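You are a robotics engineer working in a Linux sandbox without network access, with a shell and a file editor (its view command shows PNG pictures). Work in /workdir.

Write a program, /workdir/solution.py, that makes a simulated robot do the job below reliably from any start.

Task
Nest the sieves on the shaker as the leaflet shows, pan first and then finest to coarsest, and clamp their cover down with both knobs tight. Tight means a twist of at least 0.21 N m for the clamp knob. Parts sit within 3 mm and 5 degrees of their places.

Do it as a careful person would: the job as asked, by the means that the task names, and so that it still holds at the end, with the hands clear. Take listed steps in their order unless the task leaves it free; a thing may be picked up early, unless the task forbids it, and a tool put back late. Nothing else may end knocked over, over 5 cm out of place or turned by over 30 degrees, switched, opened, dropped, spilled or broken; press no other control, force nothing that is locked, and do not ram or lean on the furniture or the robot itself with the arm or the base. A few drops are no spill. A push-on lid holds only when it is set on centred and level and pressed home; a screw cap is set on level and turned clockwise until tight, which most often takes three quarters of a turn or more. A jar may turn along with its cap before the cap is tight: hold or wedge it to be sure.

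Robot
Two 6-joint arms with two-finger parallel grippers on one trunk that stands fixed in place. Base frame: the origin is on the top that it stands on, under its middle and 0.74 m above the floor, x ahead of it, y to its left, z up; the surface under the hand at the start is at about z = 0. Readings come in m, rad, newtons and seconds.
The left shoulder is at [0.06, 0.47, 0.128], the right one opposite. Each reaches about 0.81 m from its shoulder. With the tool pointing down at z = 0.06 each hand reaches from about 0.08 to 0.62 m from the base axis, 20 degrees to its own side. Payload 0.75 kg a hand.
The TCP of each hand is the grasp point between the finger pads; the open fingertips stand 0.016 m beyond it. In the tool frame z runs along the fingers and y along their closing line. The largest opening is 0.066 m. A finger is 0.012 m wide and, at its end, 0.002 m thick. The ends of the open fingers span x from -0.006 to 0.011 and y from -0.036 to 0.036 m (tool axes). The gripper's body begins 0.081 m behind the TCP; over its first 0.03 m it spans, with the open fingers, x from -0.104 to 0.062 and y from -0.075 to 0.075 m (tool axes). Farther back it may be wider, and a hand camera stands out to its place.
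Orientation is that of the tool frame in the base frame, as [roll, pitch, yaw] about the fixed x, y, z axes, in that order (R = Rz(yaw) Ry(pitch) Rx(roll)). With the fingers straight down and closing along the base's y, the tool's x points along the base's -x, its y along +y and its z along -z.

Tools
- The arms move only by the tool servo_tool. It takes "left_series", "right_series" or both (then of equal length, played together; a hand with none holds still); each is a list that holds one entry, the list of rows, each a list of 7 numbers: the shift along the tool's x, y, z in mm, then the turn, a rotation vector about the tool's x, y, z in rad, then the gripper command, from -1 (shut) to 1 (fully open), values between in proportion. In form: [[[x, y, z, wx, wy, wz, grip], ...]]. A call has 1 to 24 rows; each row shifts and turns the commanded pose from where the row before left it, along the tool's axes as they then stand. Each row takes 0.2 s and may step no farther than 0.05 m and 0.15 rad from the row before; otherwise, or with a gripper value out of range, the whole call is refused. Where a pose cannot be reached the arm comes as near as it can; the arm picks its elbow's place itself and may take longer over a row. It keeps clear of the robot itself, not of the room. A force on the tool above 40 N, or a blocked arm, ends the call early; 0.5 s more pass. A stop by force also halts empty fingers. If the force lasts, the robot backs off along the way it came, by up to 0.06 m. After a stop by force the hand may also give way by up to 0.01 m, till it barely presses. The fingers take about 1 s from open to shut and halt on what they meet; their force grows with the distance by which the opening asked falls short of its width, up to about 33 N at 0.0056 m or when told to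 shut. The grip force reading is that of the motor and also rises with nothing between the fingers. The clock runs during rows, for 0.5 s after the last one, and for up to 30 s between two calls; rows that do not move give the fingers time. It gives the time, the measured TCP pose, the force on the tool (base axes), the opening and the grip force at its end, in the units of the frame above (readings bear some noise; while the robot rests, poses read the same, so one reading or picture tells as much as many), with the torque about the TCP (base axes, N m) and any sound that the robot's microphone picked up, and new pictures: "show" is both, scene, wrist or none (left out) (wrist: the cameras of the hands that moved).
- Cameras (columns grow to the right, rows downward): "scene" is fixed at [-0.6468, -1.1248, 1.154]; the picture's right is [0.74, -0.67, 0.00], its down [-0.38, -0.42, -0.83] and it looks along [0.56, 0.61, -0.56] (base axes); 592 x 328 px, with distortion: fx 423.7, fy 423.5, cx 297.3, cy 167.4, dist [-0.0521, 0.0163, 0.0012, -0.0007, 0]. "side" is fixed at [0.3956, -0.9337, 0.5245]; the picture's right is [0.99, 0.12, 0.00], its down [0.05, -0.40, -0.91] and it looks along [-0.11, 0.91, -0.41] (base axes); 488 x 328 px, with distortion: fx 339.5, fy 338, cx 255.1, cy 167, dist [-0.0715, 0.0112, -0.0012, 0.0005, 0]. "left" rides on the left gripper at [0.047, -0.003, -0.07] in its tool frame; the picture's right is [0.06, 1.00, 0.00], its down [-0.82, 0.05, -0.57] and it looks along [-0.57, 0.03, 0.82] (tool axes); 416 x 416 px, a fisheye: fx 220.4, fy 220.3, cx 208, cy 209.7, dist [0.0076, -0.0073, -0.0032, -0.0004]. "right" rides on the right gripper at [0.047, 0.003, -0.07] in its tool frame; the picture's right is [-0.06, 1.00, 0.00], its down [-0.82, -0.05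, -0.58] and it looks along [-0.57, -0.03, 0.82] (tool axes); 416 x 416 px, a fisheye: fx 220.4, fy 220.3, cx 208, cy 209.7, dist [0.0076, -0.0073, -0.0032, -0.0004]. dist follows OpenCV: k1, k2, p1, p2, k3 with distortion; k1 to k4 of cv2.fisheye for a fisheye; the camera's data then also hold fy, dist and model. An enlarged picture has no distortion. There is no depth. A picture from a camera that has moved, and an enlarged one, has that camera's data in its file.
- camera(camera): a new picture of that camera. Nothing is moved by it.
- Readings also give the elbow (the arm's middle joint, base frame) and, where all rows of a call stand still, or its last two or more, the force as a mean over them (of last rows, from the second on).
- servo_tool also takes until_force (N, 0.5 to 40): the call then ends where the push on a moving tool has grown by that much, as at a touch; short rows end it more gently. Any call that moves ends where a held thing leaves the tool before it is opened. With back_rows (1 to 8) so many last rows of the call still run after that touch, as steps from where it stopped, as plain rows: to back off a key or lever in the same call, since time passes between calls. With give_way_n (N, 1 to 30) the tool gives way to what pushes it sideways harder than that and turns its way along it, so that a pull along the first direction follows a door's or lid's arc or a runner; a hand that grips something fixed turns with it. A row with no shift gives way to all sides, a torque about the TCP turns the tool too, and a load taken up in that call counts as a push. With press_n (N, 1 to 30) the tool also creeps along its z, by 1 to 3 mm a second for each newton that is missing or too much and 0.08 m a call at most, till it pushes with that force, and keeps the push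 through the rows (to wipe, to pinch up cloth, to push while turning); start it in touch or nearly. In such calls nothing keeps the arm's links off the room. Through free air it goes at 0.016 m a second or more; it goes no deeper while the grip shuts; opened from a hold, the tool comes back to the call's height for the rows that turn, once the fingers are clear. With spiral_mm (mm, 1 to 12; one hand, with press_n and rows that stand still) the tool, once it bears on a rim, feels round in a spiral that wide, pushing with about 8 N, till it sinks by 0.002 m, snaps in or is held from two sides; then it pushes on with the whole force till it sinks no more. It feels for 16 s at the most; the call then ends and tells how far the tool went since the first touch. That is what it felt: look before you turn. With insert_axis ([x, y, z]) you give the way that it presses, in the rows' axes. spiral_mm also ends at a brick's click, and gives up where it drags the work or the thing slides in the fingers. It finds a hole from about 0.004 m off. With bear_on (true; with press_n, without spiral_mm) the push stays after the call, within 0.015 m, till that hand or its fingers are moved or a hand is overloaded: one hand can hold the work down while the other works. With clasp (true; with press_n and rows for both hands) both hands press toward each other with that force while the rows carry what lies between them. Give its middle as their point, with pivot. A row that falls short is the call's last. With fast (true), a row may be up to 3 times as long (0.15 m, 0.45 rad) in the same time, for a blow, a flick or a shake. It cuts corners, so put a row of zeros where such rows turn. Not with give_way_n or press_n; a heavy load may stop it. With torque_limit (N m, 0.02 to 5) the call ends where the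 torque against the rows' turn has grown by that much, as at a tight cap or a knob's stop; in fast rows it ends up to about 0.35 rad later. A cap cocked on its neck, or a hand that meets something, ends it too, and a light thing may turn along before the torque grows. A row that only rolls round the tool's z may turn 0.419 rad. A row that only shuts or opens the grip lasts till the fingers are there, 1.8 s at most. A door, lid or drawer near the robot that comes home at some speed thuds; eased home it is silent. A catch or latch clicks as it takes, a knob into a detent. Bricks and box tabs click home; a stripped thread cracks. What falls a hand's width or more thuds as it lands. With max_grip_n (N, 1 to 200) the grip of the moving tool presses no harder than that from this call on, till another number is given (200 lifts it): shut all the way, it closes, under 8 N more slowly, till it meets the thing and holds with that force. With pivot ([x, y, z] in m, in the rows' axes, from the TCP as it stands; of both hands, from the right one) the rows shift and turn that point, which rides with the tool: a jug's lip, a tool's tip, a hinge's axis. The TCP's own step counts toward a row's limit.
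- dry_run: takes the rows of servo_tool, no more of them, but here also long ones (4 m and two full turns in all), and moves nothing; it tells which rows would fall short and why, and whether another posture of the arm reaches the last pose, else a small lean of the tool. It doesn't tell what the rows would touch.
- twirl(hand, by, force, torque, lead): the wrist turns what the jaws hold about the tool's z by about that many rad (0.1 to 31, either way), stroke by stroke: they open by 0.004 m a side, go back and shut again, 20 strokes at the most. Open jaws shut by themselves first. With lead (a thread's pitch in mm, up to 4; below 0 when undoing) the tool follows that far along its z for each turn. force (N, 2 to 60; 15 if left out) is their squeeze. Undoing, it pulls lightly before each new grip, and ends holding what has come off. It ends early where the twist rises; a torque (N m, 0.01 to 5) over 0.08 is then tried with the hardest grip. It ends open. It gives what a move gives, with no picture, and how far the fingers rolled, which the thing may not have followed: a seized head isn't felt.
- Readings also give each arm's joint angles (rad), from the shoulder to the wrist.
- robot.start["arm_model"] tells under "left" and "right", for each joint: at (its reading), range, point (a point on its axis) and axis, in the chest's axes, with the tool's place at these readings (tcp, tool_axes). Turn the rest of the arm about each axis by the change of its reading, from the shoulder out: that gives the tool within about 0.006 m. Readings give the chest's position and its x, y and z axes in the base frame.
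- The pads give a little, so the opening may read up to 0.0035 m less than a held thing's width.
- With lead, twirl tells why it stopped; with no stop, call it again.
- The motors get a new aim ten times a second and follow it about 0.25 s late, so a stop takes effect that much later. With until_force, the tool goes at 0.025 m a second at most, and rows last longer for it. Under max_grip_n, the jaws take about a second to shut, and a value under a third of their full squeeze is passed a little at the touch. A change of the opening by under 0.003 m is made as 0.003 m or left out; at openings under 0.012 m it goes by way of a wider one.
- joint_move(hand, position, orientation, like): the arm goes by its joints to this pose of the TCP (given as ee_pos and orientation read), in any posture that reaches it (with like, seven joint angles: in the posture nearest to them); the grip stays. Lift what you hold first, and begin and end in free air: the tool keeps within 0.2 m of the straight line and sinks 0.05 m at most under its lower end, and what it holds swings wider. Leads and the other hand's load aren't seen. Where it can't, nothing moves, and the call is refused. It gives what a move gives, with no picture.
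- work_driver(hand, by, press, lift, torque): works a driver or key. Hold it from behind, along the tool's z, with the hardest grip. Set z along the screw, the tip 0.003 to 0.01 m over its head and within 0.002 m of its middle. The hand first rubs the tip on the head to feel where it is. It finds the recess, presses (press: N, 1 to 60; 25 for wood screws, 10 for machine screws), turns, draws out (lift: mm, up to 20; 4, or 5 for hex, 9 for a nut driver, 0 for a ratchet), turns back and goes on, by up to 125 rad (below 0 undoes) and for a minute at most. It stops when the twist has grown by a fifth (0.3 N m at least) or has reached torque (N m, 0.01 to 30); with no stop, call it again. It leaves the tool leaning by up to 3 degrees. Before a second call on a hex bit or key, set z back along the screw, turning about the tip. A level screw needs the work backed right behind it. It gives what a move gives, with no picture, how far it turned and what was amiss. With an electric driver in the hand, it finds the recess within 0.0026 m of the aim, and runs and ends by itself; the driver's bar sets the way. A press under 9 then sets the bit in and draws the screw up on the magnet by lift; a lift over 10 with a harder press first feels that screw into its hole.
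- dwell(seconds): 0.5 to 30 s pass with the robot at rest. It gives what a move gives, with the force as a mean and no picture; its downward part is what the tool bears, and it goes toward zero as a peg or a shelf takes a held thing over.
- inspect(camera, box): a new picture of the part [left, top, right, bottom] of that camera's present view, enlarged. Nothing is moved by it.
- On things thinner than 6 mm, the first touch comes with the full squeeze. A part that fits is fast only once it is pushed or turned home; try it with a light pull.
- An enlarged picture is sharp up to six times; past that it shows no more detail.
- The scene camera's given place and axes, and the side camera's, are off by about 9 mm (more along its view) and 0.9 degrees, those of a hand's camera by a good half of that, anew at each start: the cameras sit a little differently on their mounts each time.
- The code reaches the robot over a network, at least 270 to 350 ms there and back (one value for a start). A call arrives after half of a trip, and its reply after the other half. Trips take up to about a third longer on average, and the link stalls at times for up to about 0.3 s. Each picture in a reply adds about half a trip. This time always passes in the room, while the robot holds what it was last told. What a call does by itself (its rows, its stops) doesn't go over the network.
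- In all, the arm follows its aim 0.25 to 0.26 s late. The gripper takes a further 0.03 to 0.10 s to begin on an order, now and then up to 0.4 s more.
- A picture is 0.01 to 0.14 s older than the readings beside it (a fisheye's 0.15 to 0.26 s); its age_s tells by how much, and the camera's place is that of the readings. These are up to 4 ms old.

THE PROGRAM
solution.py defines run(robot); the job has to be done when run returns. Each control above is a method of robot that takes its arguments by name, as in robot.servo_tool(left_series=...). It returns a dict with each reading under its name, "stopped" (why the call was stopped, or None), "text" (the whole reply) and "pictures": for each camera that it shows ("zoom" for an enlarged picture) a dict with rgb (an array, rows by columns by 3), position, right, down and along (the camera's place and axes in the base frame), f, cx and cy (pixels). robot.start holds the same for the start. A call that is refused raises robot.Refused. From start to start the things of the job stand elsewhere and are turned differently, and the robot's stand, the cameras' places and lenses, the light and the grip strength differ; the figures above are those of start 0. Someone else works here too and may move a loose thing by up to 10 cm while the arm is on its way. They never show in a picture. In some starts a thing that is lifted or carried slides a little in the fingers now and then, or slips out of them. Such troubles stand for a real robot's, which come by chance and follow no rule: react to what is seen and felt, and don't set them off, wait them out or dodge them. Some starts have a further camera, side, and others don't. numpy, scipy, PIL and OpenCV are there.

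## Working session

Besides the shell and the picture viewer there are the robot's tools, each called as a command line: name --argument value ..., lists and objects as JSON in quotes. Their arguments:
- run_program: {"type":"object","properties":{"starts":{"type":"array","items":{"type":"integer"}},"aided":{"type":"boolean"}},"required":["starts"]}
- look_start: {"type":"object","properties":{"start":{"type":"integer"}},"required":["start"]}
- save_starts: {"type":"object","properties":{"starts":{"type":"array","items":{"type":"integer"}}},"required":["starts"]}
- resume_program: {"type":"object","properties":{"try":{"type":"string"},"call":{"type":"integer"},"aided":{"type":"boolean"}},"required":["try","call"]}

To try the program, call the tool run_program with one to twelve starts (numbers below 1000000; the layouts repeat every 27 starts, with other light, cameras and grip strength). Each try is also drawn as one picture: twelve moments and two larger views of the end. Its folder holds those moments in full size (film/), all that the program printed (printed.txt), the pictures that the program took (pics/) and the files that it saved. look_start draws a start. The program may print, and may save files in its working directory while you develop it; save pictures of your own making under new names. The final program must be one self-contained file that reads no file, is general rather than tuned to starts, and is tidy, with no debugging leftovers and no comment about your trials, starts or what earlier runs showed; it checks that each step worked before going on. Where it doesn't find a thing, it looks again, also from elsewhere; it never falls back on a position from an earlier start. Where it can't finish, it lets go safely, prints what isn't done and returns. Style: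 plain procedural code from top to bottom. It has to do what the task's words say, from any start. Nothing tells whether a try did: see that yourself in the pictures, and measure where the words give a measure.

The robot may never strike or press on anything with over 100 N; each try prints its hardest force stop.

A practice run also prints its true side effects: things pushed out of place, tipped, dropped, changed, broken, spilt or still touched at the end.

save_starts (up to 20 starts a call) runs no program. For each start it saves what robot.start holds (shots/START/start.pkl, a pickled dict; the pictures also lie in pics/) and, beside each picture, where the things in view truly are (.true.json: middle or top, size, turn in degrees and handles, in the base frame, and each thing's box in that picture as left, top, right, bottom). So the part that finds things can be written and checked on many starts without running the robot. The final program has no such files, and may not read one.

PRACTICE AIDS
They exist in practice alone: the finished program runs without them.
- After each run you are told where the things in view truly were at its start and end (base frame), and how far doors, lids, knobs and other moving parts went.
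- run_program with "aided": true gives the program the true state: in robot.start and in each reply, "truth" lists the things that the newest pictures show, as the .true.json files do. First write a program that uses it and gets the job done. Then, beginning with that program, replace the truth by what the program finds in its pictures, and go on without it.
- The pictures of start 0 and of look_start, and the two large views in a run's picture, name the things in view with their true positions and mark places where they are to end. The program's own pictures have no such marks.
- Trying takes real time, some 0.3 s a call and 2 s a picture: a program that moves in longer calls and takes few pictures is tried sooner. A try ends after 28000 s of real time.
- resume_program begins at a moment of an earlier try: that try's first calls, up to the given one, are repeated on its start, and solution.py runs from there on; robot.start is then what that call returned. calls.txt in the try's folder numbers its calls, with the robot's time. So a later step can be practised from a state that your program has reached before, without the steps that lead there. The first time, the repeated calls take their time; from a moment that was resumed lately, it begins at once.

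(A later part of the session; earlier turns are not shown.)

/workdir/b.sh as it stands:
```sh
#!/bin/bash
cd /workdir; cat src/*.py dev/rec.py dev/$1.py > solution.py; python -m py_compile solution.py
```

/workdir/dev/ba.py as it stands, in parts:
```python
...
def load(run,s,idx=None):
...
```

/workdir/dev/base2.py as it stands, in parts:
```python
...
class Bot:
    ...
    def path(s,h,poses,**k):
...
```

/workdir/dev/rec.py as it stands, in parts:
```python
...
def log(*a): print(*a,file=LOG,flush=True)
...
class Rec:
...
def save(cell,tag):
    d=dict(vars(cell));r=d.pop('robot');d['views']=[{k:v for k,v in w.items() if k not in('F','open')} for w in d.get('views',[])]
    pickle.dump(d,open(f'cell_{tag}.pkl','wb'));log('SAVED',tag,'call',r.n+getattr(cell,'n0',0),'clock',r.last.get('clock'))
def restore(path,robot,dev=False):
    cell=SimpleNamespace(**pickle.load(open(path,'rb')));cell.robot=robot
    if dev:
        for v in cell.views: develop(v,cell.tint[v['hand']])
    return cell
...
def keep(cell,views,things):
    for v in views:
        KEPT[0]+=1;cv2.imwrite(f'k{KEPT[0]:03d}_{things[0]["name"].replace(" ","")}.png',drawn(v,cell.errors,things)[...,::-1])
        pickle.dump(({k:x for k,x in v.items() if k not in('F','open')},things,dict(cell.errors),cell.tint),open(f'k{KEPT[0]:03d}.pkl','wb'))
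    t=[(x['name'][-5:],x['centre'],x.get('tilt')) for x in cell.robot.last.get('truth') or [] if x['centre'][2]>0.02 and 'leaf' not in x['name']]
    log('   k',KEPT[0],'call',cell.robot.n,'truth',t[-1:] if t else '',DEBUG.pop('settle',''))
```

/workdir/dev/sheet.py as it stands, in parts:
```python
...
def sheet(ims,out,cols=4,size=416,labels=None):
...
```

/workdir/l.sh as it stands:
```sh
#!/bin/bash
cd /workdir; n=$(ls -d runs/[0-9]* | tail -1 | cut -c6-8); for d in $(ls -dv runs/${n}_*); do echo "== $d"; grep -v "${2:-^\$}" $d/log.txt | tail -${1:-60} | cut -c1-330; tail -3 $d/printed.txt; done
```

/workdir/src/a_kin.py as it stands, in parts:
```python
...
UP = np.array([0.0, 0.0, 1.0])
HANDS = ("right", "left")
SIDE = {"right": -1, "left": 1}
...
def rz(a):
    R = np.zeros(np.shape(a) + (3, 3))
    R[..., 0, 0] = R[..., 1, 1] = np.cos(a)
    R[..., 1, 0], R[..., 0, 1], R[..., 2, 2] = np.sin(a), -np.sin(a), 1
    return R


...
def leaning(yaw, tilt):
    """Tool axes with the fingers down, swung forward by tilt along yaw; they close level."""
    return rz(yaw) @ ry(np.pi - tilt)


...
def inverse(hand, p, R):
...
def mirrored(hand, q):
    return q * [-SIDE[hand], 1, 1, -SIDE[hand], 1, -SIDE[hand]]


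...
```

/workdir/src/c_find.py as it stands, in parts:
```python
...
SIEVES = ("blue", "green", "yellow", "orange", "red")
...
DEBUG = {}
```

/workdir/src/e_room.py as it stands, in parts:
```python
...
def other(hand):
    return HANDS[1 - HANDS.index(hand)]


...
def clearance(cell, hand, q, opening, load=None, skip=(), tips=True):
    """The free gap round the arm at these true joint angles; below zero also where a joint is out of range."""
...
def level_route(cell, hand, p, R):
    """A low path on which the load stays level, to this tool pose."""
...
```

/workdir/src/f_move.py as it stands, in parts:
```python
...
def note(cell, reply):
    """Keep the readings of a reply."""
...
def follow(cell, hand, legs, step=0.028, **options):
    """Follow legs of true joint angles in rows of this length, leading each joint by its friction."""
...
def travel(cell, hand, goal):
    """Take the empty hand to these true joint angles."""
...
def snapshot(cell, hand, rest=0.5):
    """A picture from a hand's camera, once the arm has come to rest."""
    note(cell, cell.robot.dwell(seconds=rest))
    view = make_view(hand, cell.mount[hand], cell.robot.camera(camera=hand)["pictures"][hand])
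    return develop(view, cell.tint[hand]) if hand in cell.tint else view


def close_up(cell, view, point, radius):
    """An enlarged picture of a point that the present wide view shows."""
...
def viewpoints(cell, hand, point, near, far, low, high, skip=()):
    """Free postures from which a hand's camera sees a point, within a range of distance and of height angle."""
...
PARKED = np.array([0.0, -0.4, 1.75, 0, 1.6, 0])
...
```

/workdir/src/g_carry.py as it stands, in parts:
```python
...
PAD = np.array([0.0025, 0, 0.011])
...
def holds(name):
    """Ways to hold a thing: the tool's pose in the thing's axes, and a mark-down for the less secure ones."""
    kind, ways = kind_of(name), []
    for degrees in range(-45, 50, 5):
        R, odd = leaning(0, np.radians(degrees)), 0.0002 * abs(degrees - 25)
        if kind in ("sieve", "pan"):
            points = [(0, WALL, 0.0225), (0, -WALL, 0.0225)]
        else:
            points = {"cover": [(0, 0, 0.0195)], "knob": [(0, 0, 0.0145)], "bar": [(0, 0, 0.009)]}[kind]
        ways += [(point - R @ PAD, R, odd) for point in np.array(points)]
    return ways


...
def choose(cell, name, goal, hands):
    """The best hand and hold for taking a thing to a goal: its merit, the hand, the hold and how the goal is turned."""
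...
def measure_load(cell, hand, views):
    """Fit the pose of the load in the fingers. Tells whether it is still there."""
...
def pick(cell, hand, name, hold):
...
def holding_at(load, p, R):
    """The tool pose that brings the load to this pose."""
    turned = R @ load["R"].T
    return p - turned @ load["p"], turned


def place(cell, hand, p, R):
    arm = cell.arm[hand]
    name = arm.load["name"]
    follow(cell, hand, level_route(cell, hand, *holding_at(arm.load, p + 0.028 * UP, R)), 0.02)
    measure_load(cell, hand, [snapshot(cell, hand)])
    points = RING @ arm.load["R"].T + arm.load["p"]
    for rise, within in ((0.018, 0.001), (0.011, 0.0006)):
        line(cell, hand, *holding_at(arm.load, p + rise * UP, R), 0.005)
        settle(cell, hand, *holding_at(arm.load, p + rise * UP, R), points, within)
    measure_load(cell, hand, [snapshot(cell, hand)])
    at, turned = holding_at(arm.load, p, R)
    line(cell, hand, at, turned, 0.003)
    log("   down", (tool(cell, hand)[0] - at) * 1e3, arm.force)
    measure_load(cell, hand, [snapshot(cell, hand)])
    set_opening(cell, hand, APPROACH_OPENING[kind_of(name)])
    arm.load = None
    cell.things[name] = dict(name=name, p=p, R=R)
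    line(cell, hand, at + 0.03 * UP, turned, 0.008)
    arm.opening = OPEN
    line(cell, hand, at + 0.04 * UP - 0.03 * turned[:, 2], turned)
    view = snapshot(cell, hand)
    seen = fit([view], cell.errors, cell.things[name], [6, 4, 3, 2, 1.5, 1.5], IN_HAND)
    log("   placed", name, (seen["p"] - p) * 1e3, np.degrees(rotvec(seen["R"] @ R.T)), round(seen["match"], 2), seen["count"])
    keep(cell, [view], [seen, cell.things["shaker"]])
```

View /workdir/start0/pics/000_side.png

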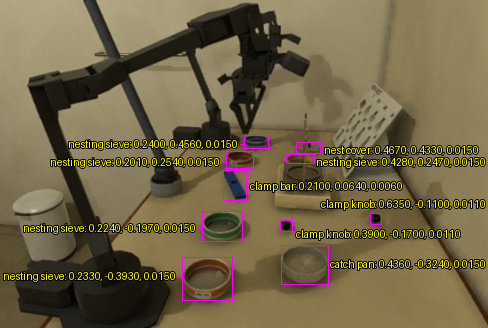

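```bash
cd /workdir; ls runs/017_start0 runs/017_start0/film; cat runs/017_start0/log.txt | cut -c1-300; cat dev/e23.py
```

```text
runs/017_start0:
calls.pkl
calls.txt
cell_blue.pkl
cell_green.pkl
cell_pan.pkl
cell_study.pkl
film
film.png
k001.pkl
k001_pan.png
k002.pkl
k002_pan.png
k003.pkl
k003_pan.png
k004.pkl
k004_pan.png
k005.pkl
k005_pan.png
k006.pkl
k006_pan.png
k007.pkl
k007_blue.png
k008.pkl
k008_blue.png
k009.pkl
k009_blue.png
k010.pkl
k010_blue.png
k011.pkl
k011_blue.png
k012.pkl
k012_blue.png
k013.pkl
k013_green.png
k014.pkl
k014_green.png
k015.pkl
k015_green.png
k016.pkl
k016_green.png
k017.pkl
k017_green.png
k018.pkl
k018_green.png
log.txt
pics
printed.txt
solution.py

runs/017_start0/film:
00_0s.png
01_22s.png
02_38s.png
03_60s.png
04_86s.png
05_110s.png
06_130s.png
07_162s.png
08_210s.png
09_261s.png
10_312s.png
11_369s.png
study 90.02650690078735 {'right': array([-0.0135,  0.0019, -0.006 ,  0.0593, -0.0673,  0.0304, -0.    , -0.0059,  0.003 , -0.0066, -0.0067,  0.0016]), 'left': array([ 0.0045,  0.0034, -0.0012,  0.0215, -0.0314,  0.0034, -0.0036,  0.0042,  0.0018,  0.0059, -0.0019, -0.0003])} [0.4455 0.0437 0.    ]
SAVED study call 43 clock 168.2
pan right 0.0276418228109371 (np.float64(0.029084294146818974), np.float64(0.020687469984644418), np.float64(40.000000000000014), np.float64(0.0487), np.int64(40)) 0.7716405391693115
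   hover pan [-0.1703 -0.3747 -0.    ] 0.75 101
   k 1 call 46 truth  
   load pan shift [-1.4363 -1.7374 -0.0567] turn [-1.8225 -0.2673 -0.0034] 0.74 64 width 0.0031
   k 2 call 57 truth [('h pan', [0.436, -0.325, 0.052], 1)] [np.float64(1.7), np.float64(1.2), np.float64(0.7), np.float64(1.2), np.float64(1.6), np.float64(1.3), np.float64(0.6)]
   load pan shift [-0.3676  0.3574 -0.1541] turn [ 0.5845  0.1785 -0.0089] 0.74 63 width 0.0031
   k 3 call 61 truth [('h pan', [0.433, 0.037, 0.106], 1)] 
   load pan shift [0.0749 0.0753 0.0494] turn [ 0.0321 -0.0656 -0.0009] 0.77 63 width 0.0031
   k 4 call 75 truth [('h pan', [0.433, 0.039, 0.092], 1)] [np.float64(1.7), np.float64(1.6), np.float64(0.9), np.float64(2.2), np.float64(2.0), np.float64(1.7), np.float64(1.5), np.float64(0.6), np.float64(1.2), np.float64(2.1), np.float64(1.2), np.float64(2.8)]
   down [ 0.1127 -0.5587  0.8424] [0.8 2.1 2.8]
   load pan shift [0.2857 0.1755 0.137 ] turn [-0.0378 -0.1311 -0.0003] 0.7 65 width 0.0027
   k 5 call 78 truth [('h pan', [0.434, 0.04, 0.082], 0)] 
   placed pan [ 0.3367 -0.3745 -0.8079] [-0.2864 -0.2321  0.0015] 0.81 113
   k 6 call 83 truth [('h pan', [0.434, 0.04, 0.082], 0)] 
SAVED pan call 85 clock 237.0
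blue left 0.030247769065298084 (np.float64(0.026615013868264387), np.float64(0.023270638576371003), np.float64(40.000000000000014), np.float64(-0.0487), np.int64(330)) 0.648979902267456
   hover blue [ 0.6302 -0.0171  0.    ] 0.68 157
   k 7 call 88 truth [('h pan', [0.434, 0.04, 0.082], 0)] 
   load blue shift [ 0.4409 -2.2508  0.9383] turn [-0.7298  0.8353 -0.0153] 0.72 91 width 0.0037
   k 8 call 96 truth [('sieve', [0.241, 0.451, 0.052], 1)] [np.float64(1.2), np.float64(0.7), np.float64(1.5), np.float64(1.0)]
   load blue shift [-0.1361 -0.194  -0.1821] turn [-0.341   0.1996 -0.0005] 0.75 93 width 0.0037
   k 9 call 100 truth [('sieve', [0.436, 0.04, 0.129], 1)] 
   load blue shift [-0.291   0.0464  0.0957] turn [-0.0109  0.0984  0.0003] 0.75 91 width 0.0037
   k 10 call 111 truth [('sieve', [0.436, 0.039, 0.114], 0)] [np.float64(2.3), np.float64(4.2), np.float64(1.8), np.float64(0.8), np.float64(1.5), np.float64(2.4), np.float64(1.2), np.float64(1.1), np.float64(0.2)]
   down [-1.6463 -1.2251  1.5042] [-0.1  0.6  4.6]
   load blue shift [ 1.566   0.9161 -0.3689] turn [ 1.1404 -0.7545 -0.001 ] 0.65 91 width 0.0037
   k 11 call 114 truth [('sieve', [0.435, 0.039, 0.104], 0)] 
   placed blue [-0.8797 -1.426   1.6915] [ 0.1927  0.6683 -0.0066] 0.65 177
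   k 12 call 119 truth [('sieve', [0.435, 0.039, 0.104], 0)] 
SAVED blue call 121 clock 296.6
green right 0.02540128378470002 (np.float64(0.026325668533592236), np.float64(0.02011345839831798), np.float64(45.00000000000001), np.float64(0.0487), np.int64(40)) 0.8819069862365723
   hover green [ 0.5443 -0.3077 -0.    ] 0.75 168
   k 13 call 125 truth [('sieve', [0.435, 0.039, 0.104], 0)] 
   load green shift [ 1.8123 -0.2065  0.9969] turn [ 1.6918  1.6687 -0.0067] 0.68 96 width 0.0037
   k 14 call 133 truth [('sieve', [0.228, -0.2, 0.053], 2)] [np.float64(2.9), np.float64(0.8), np.float64(3.0), np.float64(0.9)]
   load green shift [ 0.1817  0.0939 -0.5913] turn [ 0.1763  0.2558 -0.0005] 0.63 106 width 0.0037
   k 15 call 137 truth [('sieve', [0.435, 0.037, 0.153], 1)] 
   load green shift [ 0.2014  0.0709 -0.0725] turn [ 0.0747 -0.164  -0.0002] 0.66 106 width 0.0037
   k 16 call 157 truth [('sieve', [0.434, 0.041, 0.136], 1)] [np.float64(3.8), np.float64(2.3), np.float64(5.0), np.float64(3.6), np.float64(6.1), np.float64(1.9), np.float64(3.2), np.float64(2.5), np.float64(2.3), np.float64(2.0), np.float64(1.9), np.float64(1.9), np.float64(4.5), np.float64(1.3), 
   down [-0.8596 -1.9192  0.4672] [0.  0.7 2.5]
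   load green shift [-0.5808  0.0388  0.3765] turn [-0.1112  0.0997 -0.0014] 0.68 106 width 0.0037
   k 17 call 160 truth [('sieve', [0.433, 0.038, 0.126], 0)] 
   placed green [-0.7353 -1.705  -0.365 ] [-0.1869 -0.0431  0.0013] 0.84 178
   k 18 call 165 truth [('sieve', [0.433, 0.038, 0.126], 0)] 
SAVED green call 166 clock 369.3
def run(robot):
    robot=Rec(robot);cell=restore('../017_start0/cell_green.pkl',robot);note(cell,robot.start);rng=np.random.default_rng(0)
    for h in HANDS:
        n=0
        while n<10:
            p=np.array([rng.uniform(0.4,0.46),SIDE[h]*rng.uniform(-0.03,0.1),0.3]);R=leaning(-SIDE[h]*rng.uniform(0.4,1.3),rng.uniform(0.5,0.8));q=inverse(h,p+0.02*UP,R)
            if clearance(cell,h,q,OPEN)<0.04: continue
            n+=1;travel(cell,h,q);o=[]
            for rise in (0.01,0.003):
                line(cell,h,p+rise*UP,R,0.004);send(cell,h,[cell.arm[h].aim]*2);settle(cell,h,p+rise*UP,R,PAD[None],0.0004);o.append(DEBUG.pop('settle'))
            line(cell,h,p,R,0.002);send(cell,h,[cell.arm[h].aim]*2)
            log(h,'q2 %.2f'%q[2],*[' '.join(str(x) if isinstance(x,float) else '['+x+']' for x in a)+' |' for a in o],((tool(cell,h)[0]+tool(cell,h)[1]@PAD-p-R@PAD)*1e3).round(1))
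        travel(cell,h,mirrored(h,PARKED))
```

```bash
cd /workdir; sed -i 's/for rise, within in ((0.018, 0.001), (0.011, 0.0006)):/for rise, within in ((0.018, 0.0015), (0.011, 0.001)):/' src/g_carry.py
cat > dev/e24.py <<'E'
def run(robot):
    robot=Rec(robot);cell=restore('../017_start0/cell_green.pkl',robot);note(cell,robot.start);t=time.time();cell.n0=216
    sh=cell.things['shaker']
    for k,name in list(enumerate(('pan',)+SIEVES+('cover',)))[3:]:
        goal=dict(p=sh['p']+(0.066+0.022*k+(0.004 if name=='cover' else 0))*UP,R=sh['R']);t=time.time()
        merit,hand,hold,R=choose(cell,name,goal,HANDS);log(name,hand,merit,DEBUG['choose'],time.time()-t)
        pick(cell,hand,name,hold);place(cell,hand,goal['p'],R)
        travel(cell,hand,mirrored(hand,PARKED));save(cell,name)
E
./b.sh e24
```

```text
(no output)
```

resume_program --try "017_start0" --call 216 --aided true

```text
start 0: the program ran to its end; ended at 598 s after 126 calls; force stops 0; side effects: none; picture: runs/019_start0/film.png
truly, at the start (base frame, m): catch pan middle [0.436, -0.324, 0.015], turned 111.0 degrees; nesting sieve middle [0.24, 0.456, 0.015], turned 79.0 degrees; nesting sieve middle [0.224, -0.197, 0.015], turned 163.0 degrees; nesting sieve middle [0.428, 0.247, 0.015], turned -105.0 degrees; nesting sieve middle [0.233, -0.393, 0.015], turned 3.0 degrees; nesting sieve middle [0.201, 0.254, 0.015], turned -22.0 degrees; nest cover middle [0.467, 0.433, 0.015], turned -65.0 degrees; clamp bar middle [0.21, 0.064, 0.006], turned 113.0 degrees; clamp knob middle [0.635, -0.11, 0.011], turned -145.0 degrees; clamp knob middle [0.39, -0.17, 0.011], turned 71.0 degrees
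truly, at the end (base frame, m): catch pan middle [0.435, 0.039, 0.082], turned 161.0 degrees; nesting sieve middle [0.434, 0.039, 0.104], turned -29.0 degrees; nesting sieve middle [0.434, 0.039, 0.126], turned 59.0 degrees; nesting sieve middle [0.434, 0.039, 0.148], turned -54.0 degrees; nesting sieve middle [0.435, 0.039, 0.17], turned 113.0 degrees; nesting sieve middle [0.435, 0.04, 0.192], turned 66.0 degrees; nest cover middle [0.435, 0.041, 0.217], turned -164.0 degrees; clamp bar middle [0.21, 0.064, 0.006], turned 113.0 degrees; clamp knob middle [0.635, -0.11, 0.011], turned -145.0 degrees; clamp knob middle [0.39, -0.17, 0.011], turned 71.0 degrees; leaflet middle [0.679, 0.36, 0.133], turned -90.0 degrees
```

```bash
cd /workdir; ./l.sh 70
```

```text
== runs/019_start0
yellow left 0.0357030488074947 (np.float64(0.029423497649380487), np.float64(0.02568195773134883), np.float64(29.999999999999996), np.float64(-0.0487), np.int64(330)) 0.8644795417785645
   hover yellow [-0.1191  0.7558 -0.    ] 0.83 152
   k 1 call 3 truth [('sieve', [0.433, 0.038, 0.126], 0)] 
   load yellow shift [-1.3275  0.6618  0.4353] turn [0.2773 0.1468 0.0011] 0.84 87 width 0.0037
   k 2 call 11 truth [('sieve', [0.428, 0.248, 0.053], 0)] [0.3, 1.1, '', 1.6, '', 0.5]
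   load yellow shift [-0.1459 -0.0129  0.0934] turn [ 0.104   0.0911 -0.0033] 0.85 88 width 0.0037
   k 3 call 14 truth [('sieve', [0.436, 0.04, 0.176], 0)] 
   load yellow shift [-0.0049 -0.0349  0.0706] turn [ 0.0401 -0.0231 -0.0007] 0.87 87 width 0.0037
   k 4 call 19 truth [('sieve', [0.436, 0.04, 0.157], 0)] [0.5, 1.0, '', 0.7]
   down [0.9476 0.2754 6.0347] [  7.2 -12.9   3.3]
   load yellow shift [0.5813 0.5052 1.3626] turn [ 1.5246 -0.9076  0.02  ] 0.87 84 width 0.0037
   k 5 call 22 truth [('sieve', [0.437, 0.04, 0.155], 2)] 
   placed yellow [ 1.758  -0.4662  3.4271] [ 1.6614 -3.8263  0.0098] 0.47 162
   k 6 call 27 truth [('sieve', [0.436, 0.04, 0.152], 6)] 
SAVED yellow call 244 clock 419.6
orange right 0.023118767942703084 (np.float64(0.026148688236675842), np.float64(0.018240858579473263), np.float64(45.00000000000001), np.float64(0.0487), np.int64(50)) 0.8720602989196777
   hover orange [-0.3815 -0.5264  0.    ] 0.74 145
   k 7 call 31 truth [('sieve', [0.436, 0.04, 0.152], 6)] 
   load orange shift [-1.7502  0.6479 -0.0169] turn [-1.4113 -0.2746 -0.0189] 0.68 108 width 0.0037
   k 8 call 37 truth [('sieve', [0.233, -0.39, 0.052], 0)] [0.8, 0.5]
   load orange shift [-0.3587  0.3206  0.0559] turn [0.8397 0.0347 0.0013] 0.66 104 width 0.0037
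   k 9 call 41 truth [('sieve', [0.434, 0.037, 0.198], 1)] 
   load orange shift [ 0.1676 -0.0452 -0.1218] turn [ 0.0456 -0.1109 -0.    ] 0.67 106 width 0.0037
   k 10 call 56 truth [('sieve', [0.434, 0.039, 0.181], 0)] [2.8, '', 2.0, '2', 1.2, '', 1.6, '', 0.6, 2.2, '2', 2.1, '2', 1.1, '', 1.3, '', 2.0, '', 1.3, '2', 1.2, '2', 0.6]
   down [-0.1715 -0.8966 -0.7653] [0.4 1.6 4.2]
   load orange shift [-0.9403  0.1135  0.5253] turn [ 0.229   0.1423 -0.0003] 0.69 104 width 0.0037
   k 11 call 59 truth [('sieve', [0.434, 0.038, 0.17], 0)] 
   placed orange [-0.3813 -1.2471 -1.2962] [-0.4237  0.0171  0.0014] 0.79 178
   k 12 call 64 truth [('sieve', [0.434, 0.039, 0.17], 0)] 
SAVED orange call 281 clock 486.6
red left 0.035536951269074954 (np.float64(0.02669248689106931), np.float64(0.02599871157571758), np.float64(29.999999999999996), np.float64(-0.0487), np.int64(300)) 0.7519910335540771
   hover red [0.2103 0.3539 0.    ] 0.83 162
   k 13 call 69 truth [('sieve', [0.434, 0.039, 0.17], 0)] 
   load red shift [-0.6686  0.4132  0.682 ] turn [-1.3565 -0.5658 -0.0095] 0.86 88 width 0.0031
   k 14 call 77 truth [('sieve', [0.202, 0.251, 0.052], 2)] [1.3, '', 2.3, '', 0.6, 0.5]
   load red shift [0.0191 0.0188 0.1475] turn [ 0.1143 -0.0599 -0.0008] 0.85 87 width 0.0031
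   k 15 call 81 truth [('sieve', [0.435, 0.039, 0.219], 0)] 
   load red shift [-0.0338  0.0113  0.053 ] turn [ 0.0136 -0.0151 -0.0015] 0.85 87 width 0.0031
   k 16 call 86 truth [('sieve', [0.436, 0.04, 0.201], 0)] [1.4, '2', 1.0, 0.8]
   down [-0.1429  0.5635  2.4355] [ 6.6 -8.5  2.6]
   load red shift [0.3331 0.0064 0.2549] turn [ 0.0656 -0.4344 -0.0003] 0.84 85 width 0.0031
   k 17 call 89 truth [('sieve', [0.436, 0.04, 0.194], 1)] 
   placed red [-0.1051  0.0509  0.3339] [0.1302 0.0634 0.0002] 0.79 168
   k 18 call 94 truth [('sieve', [0.435, 0.04, 0.192], 0)] 
SAVED red call 311 clock 541.3
cover left 0.03425073419557629 (np.float64(0.02875955232949155), np.float64(0.025415686441398317), np.float64(35.00000000000002), np.float64(0.0), np.int64(300)) 0.4007151126861572
   hover cover [ 0.3545 -0.6952  0.    ] 0.8 77
   k 19 call 98 truth [('sieve', [0.435, 0.04, 0.192], 0)] 
   load cover shift [ 0.9556 -0.2222 -1.5807] turn [ 0.5222 -0.2273  0.0008] 0.63 39 width 0.0167
   k 20 call 106 truth [('cover', [0.468, 0.431, 0.051], 0)] [1.3, '2', 0.5, 1.1, '2', 0.8]
   load cover shift [-0.2944  0.35   -0.1119] turn [0.6396 0.0986 0.0035] 0.69 40 width 0.0167
   k 21 call 110 truth [('cover', [0.434, 0.041, 0.245], 1)] 
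   load cover shift [ 0.0032  0.0021 -0.0423] turn [-0.0565  0.0049  0.0021] 0.69 40 width 0.0167
   k 22 call 117 truth [('cover', [0.435, 0.04, 0.228], 0)] [1.3, '', 0.7, 1.7, '', 1.1, '', 0.6]
   down [-0.5088  1.4689 -0.1122] [-0.1 -1.2  3.7]
   load cover shift [-0.18    0.1733 -0.1977] turn [-1.222  -0.7409 -0.0014] 0.7 39 width 0.0167
   k 23 call 120 truth [('cover', [0.435, 0.04, 0.217], 0)] 
   placed cover [ 0.1991  0.654  -0.1165] [-0.0111  0.1403 -0.    ] 0.78 85
   k 24 call 125 truth [('cover', [0.435, 0.041, 0.217], 0)] 
SAVED cover call 342 clock 597.8
```

View /workdir/runs/019_start0/film.png

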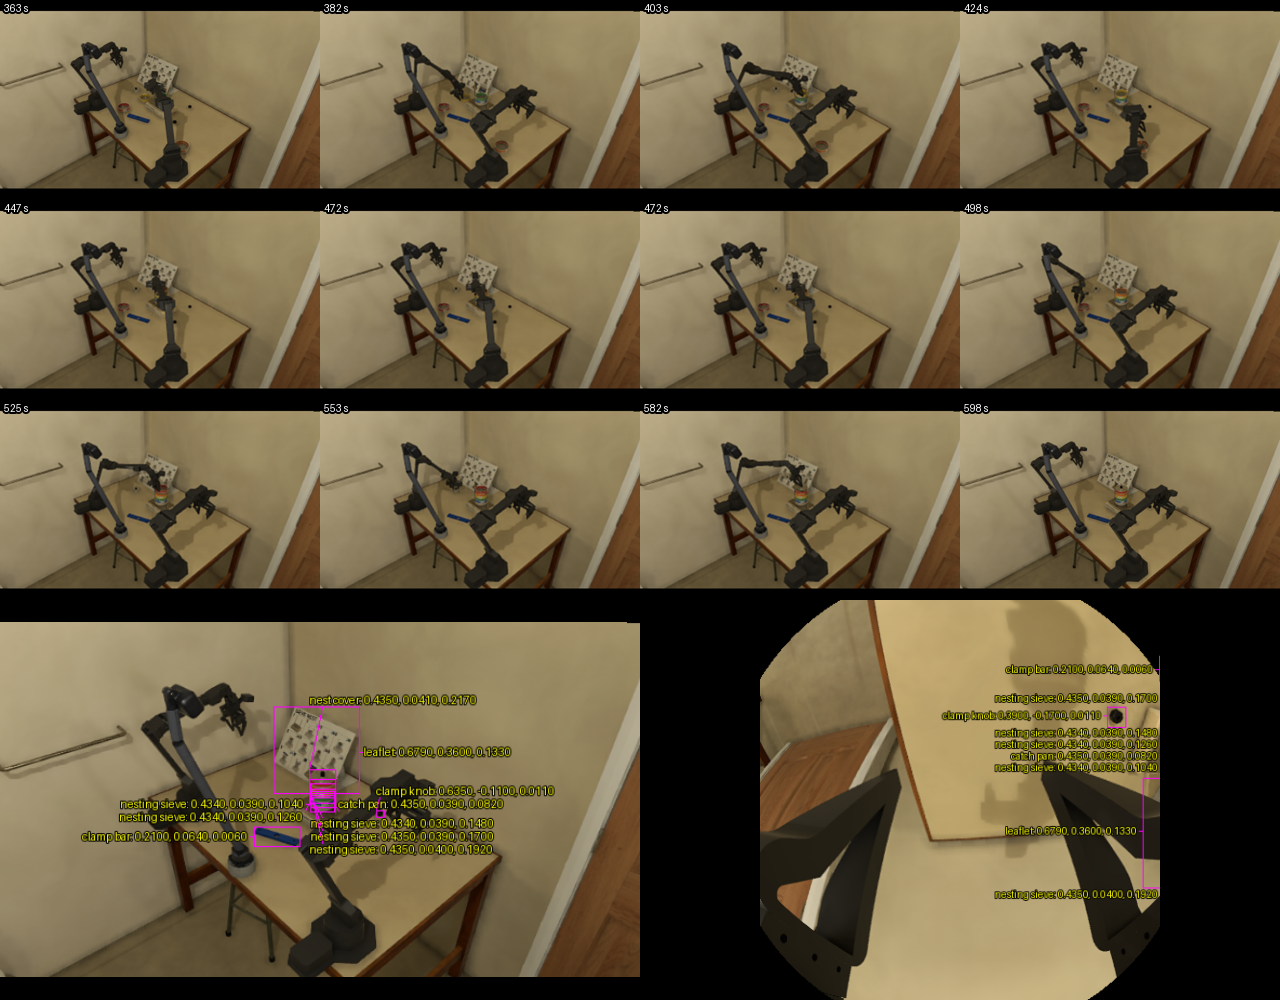

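```bash
cd /workdir; cat > dev/t30.py <<'E'
exec(open('/workdir/dev/env.py').read())
cell=restore('runs/019_start0/cell_cover.pkl',None)
for h in HANDS: cell.errors[h]=np.zeros(12)
p0=cell.things['shaker']['p'].copy();T0={k:dict(v) for k,v in cell.things.items()};L0=cell.leaflet.copy()
print({k:v['p'] for k,v in T0.items()},L0)
for x in (0.335,0.435):
  for y in (-0.06,0.04,0.09):
    d=np.array([x,y,0])-p0
    cell.things={k:dict(v,p=v['p']+d) for k,v in T0.items() if k!='bar' and 'knob' not in k};cell.leaflet=L0+d[:2]
    print('shaker',x,y)
    for h in HANDS:
        # bar
        out=[]
        for flip in (0,1):
            for off in (0,0.03,0.05):
                ok=[]
                for t in range(0,60,5):
                    R=leaning(-SIDE[h]*np.pi/2,np.radians(t))@rz(np.pi*flip)
                    p=np.array([x,y+SIDE[h]*off,0.22])-R@PAD
                    g=min(clearance(cell,h,inverse(h,p+r*UP,R),0.045,tips=False) for r in (0,0.035))
                    if g>0.004: ok.append(t)
                out.append(f'f{flip} o{off}: {ok[0]}-{ok[-1]}' if ok else f'f{flip} o{off}: -')
        print('  bar',h,*out,sep=' | ')
    for h in HANDS:
        for s in (-1,1):
            out=[]
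            for t in (0,10,20,30,40,50):
                yaw=np.radians(np.arange(-180,180,5));R=leaning(yaw,np.radians(t));p=np.array([x,y+s*0.08,0.25])-R@PAD
                g=clearance(cell,h,inverse(h,p,R),0.045,tips=False)>0.004
                run=best=0
                for a in np.tile(g,2): run=run+1 if a else 0;best=max(best,run)
                out.append(f'{t}:{best*5}')
            print('  knob',h,s,*out)
E
python dev/t30.py
```

```text
{'bar': array([0.22  , 0.0648, 0.    ]), 'shaker': array([0.4455, 0.0437, 0.    ]), 'knob 1': array([ 0.4026, -0.1669, -0.    ]), 'knob 2': array([ 0.646 , -0.1034, -0.    ]), 'pan': array([0.4455, 0.0437, 0.065 ]), 'blue': array([0.4455, 0.0437, 0.087 ]), 'green': array([0.4455, 0.0437, 0.109 ]), 'yellow': array([0.4455, 0.0437, 0.132 ]), 'orange': array([0.4455, 0.0437, 0.154 ]), 'red': array([0.4455, 0.0437, 0.176 ]), 'cover': array([0.4455, 0.0437, 0.202 ])} [0.583 0.145]
shaker 0.335 -0.06
  bar | right | f0 o0: 5-35 | f0 o0.03: 0-55 | f0 o0.05: 0-55 | f1 o0: 5-55 | f1 o0.03: 0-55 | f1 o0.05: 0-55
  bar | left | f0 o0: 35-35 | f0 o0.03: 25-55 | f0 o0.05: 20-55 | f1 o0: 30-55 | f1 o0.03: 25-55 | f1 o0.05: 20-55
  knob right -1 0:325 10:325 20:275 30:235 40:225 50:215
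  knob right 1 0:0 10:0 20:50 30:110 40:130 50:115
  knob left -1 0:0 10:0 20:0 30:0 40:0 50:55
  knob left 1 0:0 10:10 20:125 30:150 40:160 50:135
shaker 0.335 0.04
  bar | right | f0 o0: 30-35 | f0 o0.03: 20-55 | f0 o0.05: 15-55 | f1 o0: 25-55 | f1 o0.03: 20-55 | f1 o0.05: 15-55
  bar | left | f0 o0: 10-35 | f0 o0.03: 0-55 | f0 o0.05: 0-55 | f1 o0: 10-55 | f1 o0.03: 0-55 | f1 o0.05: 0-55
  knob right -1 0:0 10:120 20:150 30:170 40:170 50:145
  knob right 1 0:0 10:0 20:0 30:0 40:25 50:70
  knob left -1 0:0 10:0 20:0 30:85 40:115 50:105
  knob left 1 0:330 10:330 20:255 30:230 40:220 50:215
shaker 0.335 0.09
  bar | right | f0 o0: - | f0 o0.03: 35-55 | f0 o0.05: 30-55 | f1 o0: 40-55 | f1 o0.03: 30-55 | f1 o0.05: 25-55
  bar | left | f0 o0: 0-35 | f0 o0.03: 0-55 | f0 o0.05: 0-55 | f1 o0: 0-55 | f1 o0.03: 0-55 | f1 o0.05: 0-55
  knob right -1 0:0 10:0 20:75 30:115 40:135 50:115
  knob right 1 0:0 10:0 20:0 30:0 40:0 50:0
  knob left -1 0:0 10:0 20:110 30:140 40:155 50:125
  knob left 1 0:330 10:330 20:300 30:250 40:230 50:220
shaker 0.435 -0.06
  bar | right | f0 o0: 25-35 | f0 o0.03: 20-55 | f0 o0.05: 15-55 | f1 o0: 25-55 | f1 o0.03: 20-55 | f1 o0.05: 15-55
  bar | left | f0 o0: - | f0 o0.03: 45-55 | f0 o0.05: 40-55 | f1 o0: 50-55 | f1 o0.03: 45-55 | f1 o0.05: 40-55
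  knob right -1 0:0 10:155 20:170 30:180 40:185 50:185
  knob right 1 0:0 10:0 20:0 30:0 40:80 50:100
  knob left -1 0:0 10:0 20:0 30:0 40:0 50:0
  knob left 1 0:0 10:0 20:0 30:75 40:110 50:125
shaker 0.435 0.04
  bar | right | f0 o0: - | f0 o0.03: 40-55 | f0 o0.05: 35-55 | f1 o0: 45-55 | f1 o0.03: 40-55 | f1 o0.05: 35-55
  bar | left | f0 o0: 30-35 | f0 o0.03: 25-55 | f0 o0.05: 20-55 | f1 o0: 30-55 | f1 o0.03: 20-55 | f1 o0.05: 20-55
  knob right -1 0:0 10:0 20:0 30:100 40:125 50:135
  knob right 1 0:0 10:0 20:0 30:0 40:0 50:0
  knob left -1 0:0 10:0 20:0 30:0 40:60 50:90
  knob left 1 0:0 10:110 20:150 30:160 40:170 50:180
shaker 0.435 0.09
  bar | right | f0 o0: - | f0 o0.03: 50-55 | f0 o0.05: 45-55 | f1 o0: 55-55 | f1 o0.03: 50-55 | f1 o0.05: 45-55
  bar | left | f0 o0: 20-35 | f0 o0.03: 15-55 | f0 o0.05: 10-55 | f1 o0: 20-55 | f1 o0.03: 10-55 | f1 o0.05: 5-55
  knob right -1 0:0 10:0 20:0 30:25 40:90 50:110
  knob right 1 0:0 10:0 20:0 30:0 40:0 50:0
  knob left -1 0:0 10:0 20:0 30:65 40:105 50:120
  knob left 1 0:325 10:220 20:205 30:200 40:200 50:200
```

```bash
cd /workdir; python - <<'E'
import re
s=open('src/g_carry.py').read()
s=s.replace('''"bar": [(0, 0, 0.009)]}[kind]''','''"bar": [(-0.03, 0, 0.009), (0.03, 0, 0.009)]}[kind]''')
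open('src/g_carry.py','w').write(s)
E
cat > dev/e25.py <<'E'
def run(robot):
    robot=Rec(robot);cell=restore('../019_start0/cell_cover.pkl',robot);note(cell,robot.start);t=time.time();cell.n0=342
    sh=cell.things['shaker'];name='bar'
    goal=dict(p=sh['p']+0.211*UP,R=sh['R']@rz(np.pi/2))
    merit,hand,hold,R=choose(cell,name,goal,HANDS);log(name,hand,merit,DEBUG['choose'],hold)
    pick(cell,hand,name,hold);arm=cell.arm[hand]
    follow(cell,hand,level_route(cell,hand,*holding_at(arm.load,sh['p']+0.252*UP,R)),0.02)
    v=snapshot(cell,hand);measure_load(cell,hand,[v]);cell.goal=R
    keep(cell,[v,close_up(cell,v,sh['p']+0.245*UP+sh['R']@[0,-0.08,0],0.03)],[sh,DEBUG['seen']])
    o=other(hand)
    for y in (-0.08,):
        pt=sh['p']+0.245*UP+sh['R']@[0,y,0]
        q,pl=viewpoints(cell,o,pt,0.12,0.2,0.0,1.0,skip=['shaker'])
        for k in (pl[:,2].argmin(),pl[:,2].argmax()):
            travel(cell,o,q[k]);v=snapshot(cell,o);keep(cell,[v,close_up(cell,v,pt,0.025)],[sh,DEBUG['seen']])
    save(cell,'barup')
E
./b.sh e25
```

```text
(no output)
```

resume_program --try "019_start0" --call 342 --aided true

```text
start 0: the program ran to its end; ended at 643 s after 25 calls; force stops 0; side effects: nest bar is still touched; picture: runs/020_start0/film.png
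truly, at the start (base frame, m): catch pan middle [0.436, -0.324, 0.015], turned 111.0 degrees; nesting sieve middle [0.24, 0.456, 0.015], turned 79.0 degrees; nesting sieve middle [0.224, -0.197, 0.015], turned 163.0 degrees; nesting sieve middle [0.428, 0.247, 0.015], turned -105.0 degrees; nesting sieve middle [0.233, -0.393, 0.015], turned 3.0 degrees; nesting sieve middle [0.201, 0.254, 0.015], turned -22.0 degrees; nest cover middle [0.467, 0.433, 0.015], turned -65.0 degrees; clamp bar middle [0.21, 0.064, 0.006], turned 113.0 degrees; clamp knob middle [0.635, -0.11, 0.011], turned -145.0 degrees; clamp knob middle [0.39, -0.17, 0.011], turned 71.0 degrees
truly, at the end (base frame, m): catch pan middle [0.435, 0.039, 0.082], turned 161.0 degrees; nesting sieve middle [0.434, 0.039, 0.104], turned -29.0 degrees; nesting sieve middle [0.434, 0.039, 0.126], turned 59.0 degrees; nesting sieve middle [0.434, 0.039, 0.148], turned -54.0 degrees; nesting sieve middle [0.435, 0.039, 0.17], turned 113.0 degrees; nesting sieve middle [0.435, 0.04, 0.192], turned 66.0 degrees; nest cover middle [0.435, 0.041, 0.217], turned -164.0 degrees; clamp bar middle [0.434, 0.036, 0.257], turned 89.0 degrees; clamp knob middle [0.635, -0.11, 0.011], turned -145.0 degrees; clamp knob middle [0.39, -0.17, 0.011], turned 71.0 degrees
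```

```bash
cd /workdir; ./l.sh 70; ls runs/020_start0; cat dev/sheet.py
```

```text
== runs/020_start0
bar right 0.012301646249992897 (np.float64(0.014955108498528536), np.float64(0.011092187125239326), np.float64(45.00000000000001), np.float64(0.0), np.int64(0)) (array([-0.036 ,  0.    ,  0.0185]), array([[-0.7071,  0.    ,  0.7071],
       [ 0.    ,  1.    ,  0.    ],
       [-0.7071,  0.    , -0.7071]]))
   hover bar [ 2.6235 -2.8084 -0.    ] 0.68 71
   k 1 call 3 truth [('cover', [0.435, 0.041, 0.217], 0)] 
   load bar shift [-1.2873  4.7211 -2.5293] turn [-0.7777  0.6361  0.646 ] 0.84 73 width 0.0354
   k 2 call 13 truth [('p bar', [0.209, 0.062, 0.039], 1)] [3.7, '0', 3.2, '', 0.9, 2.9, '0', 2.8, '', 0.8]
   load bar shift [ 0.3219  1.4131 -0.6065] turn [ 0.1919 -0.2009 -0.3342] 0.78 91 width 0.0354
   k 3 call 16 truth [('p bar', [0.434, 0.034, 0.257], 1)] 
   k 5 call 17 truth [('p bar', [0.434, 0.034, 0.257], 1)] 
   k 7 call 21 truth [('p bar', [0.434, 0.035, 0.257], 1)] 
   k 9 call 25 truth [('p bar', [0.434, 0.035, 0.257], 1)] 
SAVED barup call 367 clock None
calls.pkl
calls.txt
cell_barup.pkl
film
film.png
k001.pkl
k001_bar.png
k002.pkl
k002_bar.png
k003.pkl
k003_bar.png
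k004.pkl
k004_shaker.png
k005.pkl
k005_shaker.png
k006.pkl
k006_shaker.png
k007.pkl
k007_shaker.png
k008.pkl
k008_shaker.png
k009.pkl
k009_shaker.png
log.txt
pics
printed.txt
solution.py
import sys,pickle,cv2,numpy as np
def sheet(ims,out,cols=4,size=416,labels=None):
    t=[]
    for k,i in enumerate(ims):
        s=size/max(i.shape[:2]);i=cv2.resize(i,None,fx=s,fy=s,interpolation=cv2.INTER_CUBIC if s>1 else cv2.INTER_AREA)
        c=np.zeros((size,size,3),np.uint8);c[:i.shape[0],:i.shape[1]]=i[:size,:size]
        if labels: cv2.putText(c,str(labels[k]),(3,14),0,0.5,(255,255,0),1)
        t.append(c)
    while len(t)%cols: t.append(np.zeros_like(t[0]))
    cv2.imwrite(out,np.vstack([np.hstack(t[i:i+cols]) for i in range(0,len(t),cols)])[...,::-1])
if __name__=="__main__":
    rec=pickle.load(open(sys.argv[1]+"/rec.pkl","rb"))
    idx=eval(sys.argv[2]) if len(sys.argv)>2 else range(len(rec))
    sheet([rec[i]["rgb"] for i in idx],"v/a.png",int(sys.argv[3]) if len(sys.argv)>3 else 4,int(sys.argv[4]) if len(sys.argv)>4 else 416,[f"{i} {rec[i]['tag']}" for i in idx])
```

```bash
cd /workdir; cat > dev/ks.py <<'E'
# contact sheet of kept pictures: dir cols size ids...  (r prefix = raw)
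import sys,glob,cv2,pickle
sys.path.insert(0,'/workdir/dev');from sheet import sheet
d=sys.argv[1];ims=[]
for a in sys.argv[4:]:
    if a[0]=='r': ims.append(pickle.load(open(f'{d}/k{int(a[1:]):03d}.pkl','rb'))[0]['rgb'])
    else: ims.append(cv2.imread(glob.glob(f'{d}/k{int(a):03d}_*.png')[0])[...,::-1])
sheet(ims,'/workdir/v/a.png',int(sys.argv[2]),int(sys.argv[3]),sys.argv[4:])
E
python dev/ks.py runs/020_start0 3 500 1 2 4 r5 6 r7 8 r9 9
```

```text
(no output)
```

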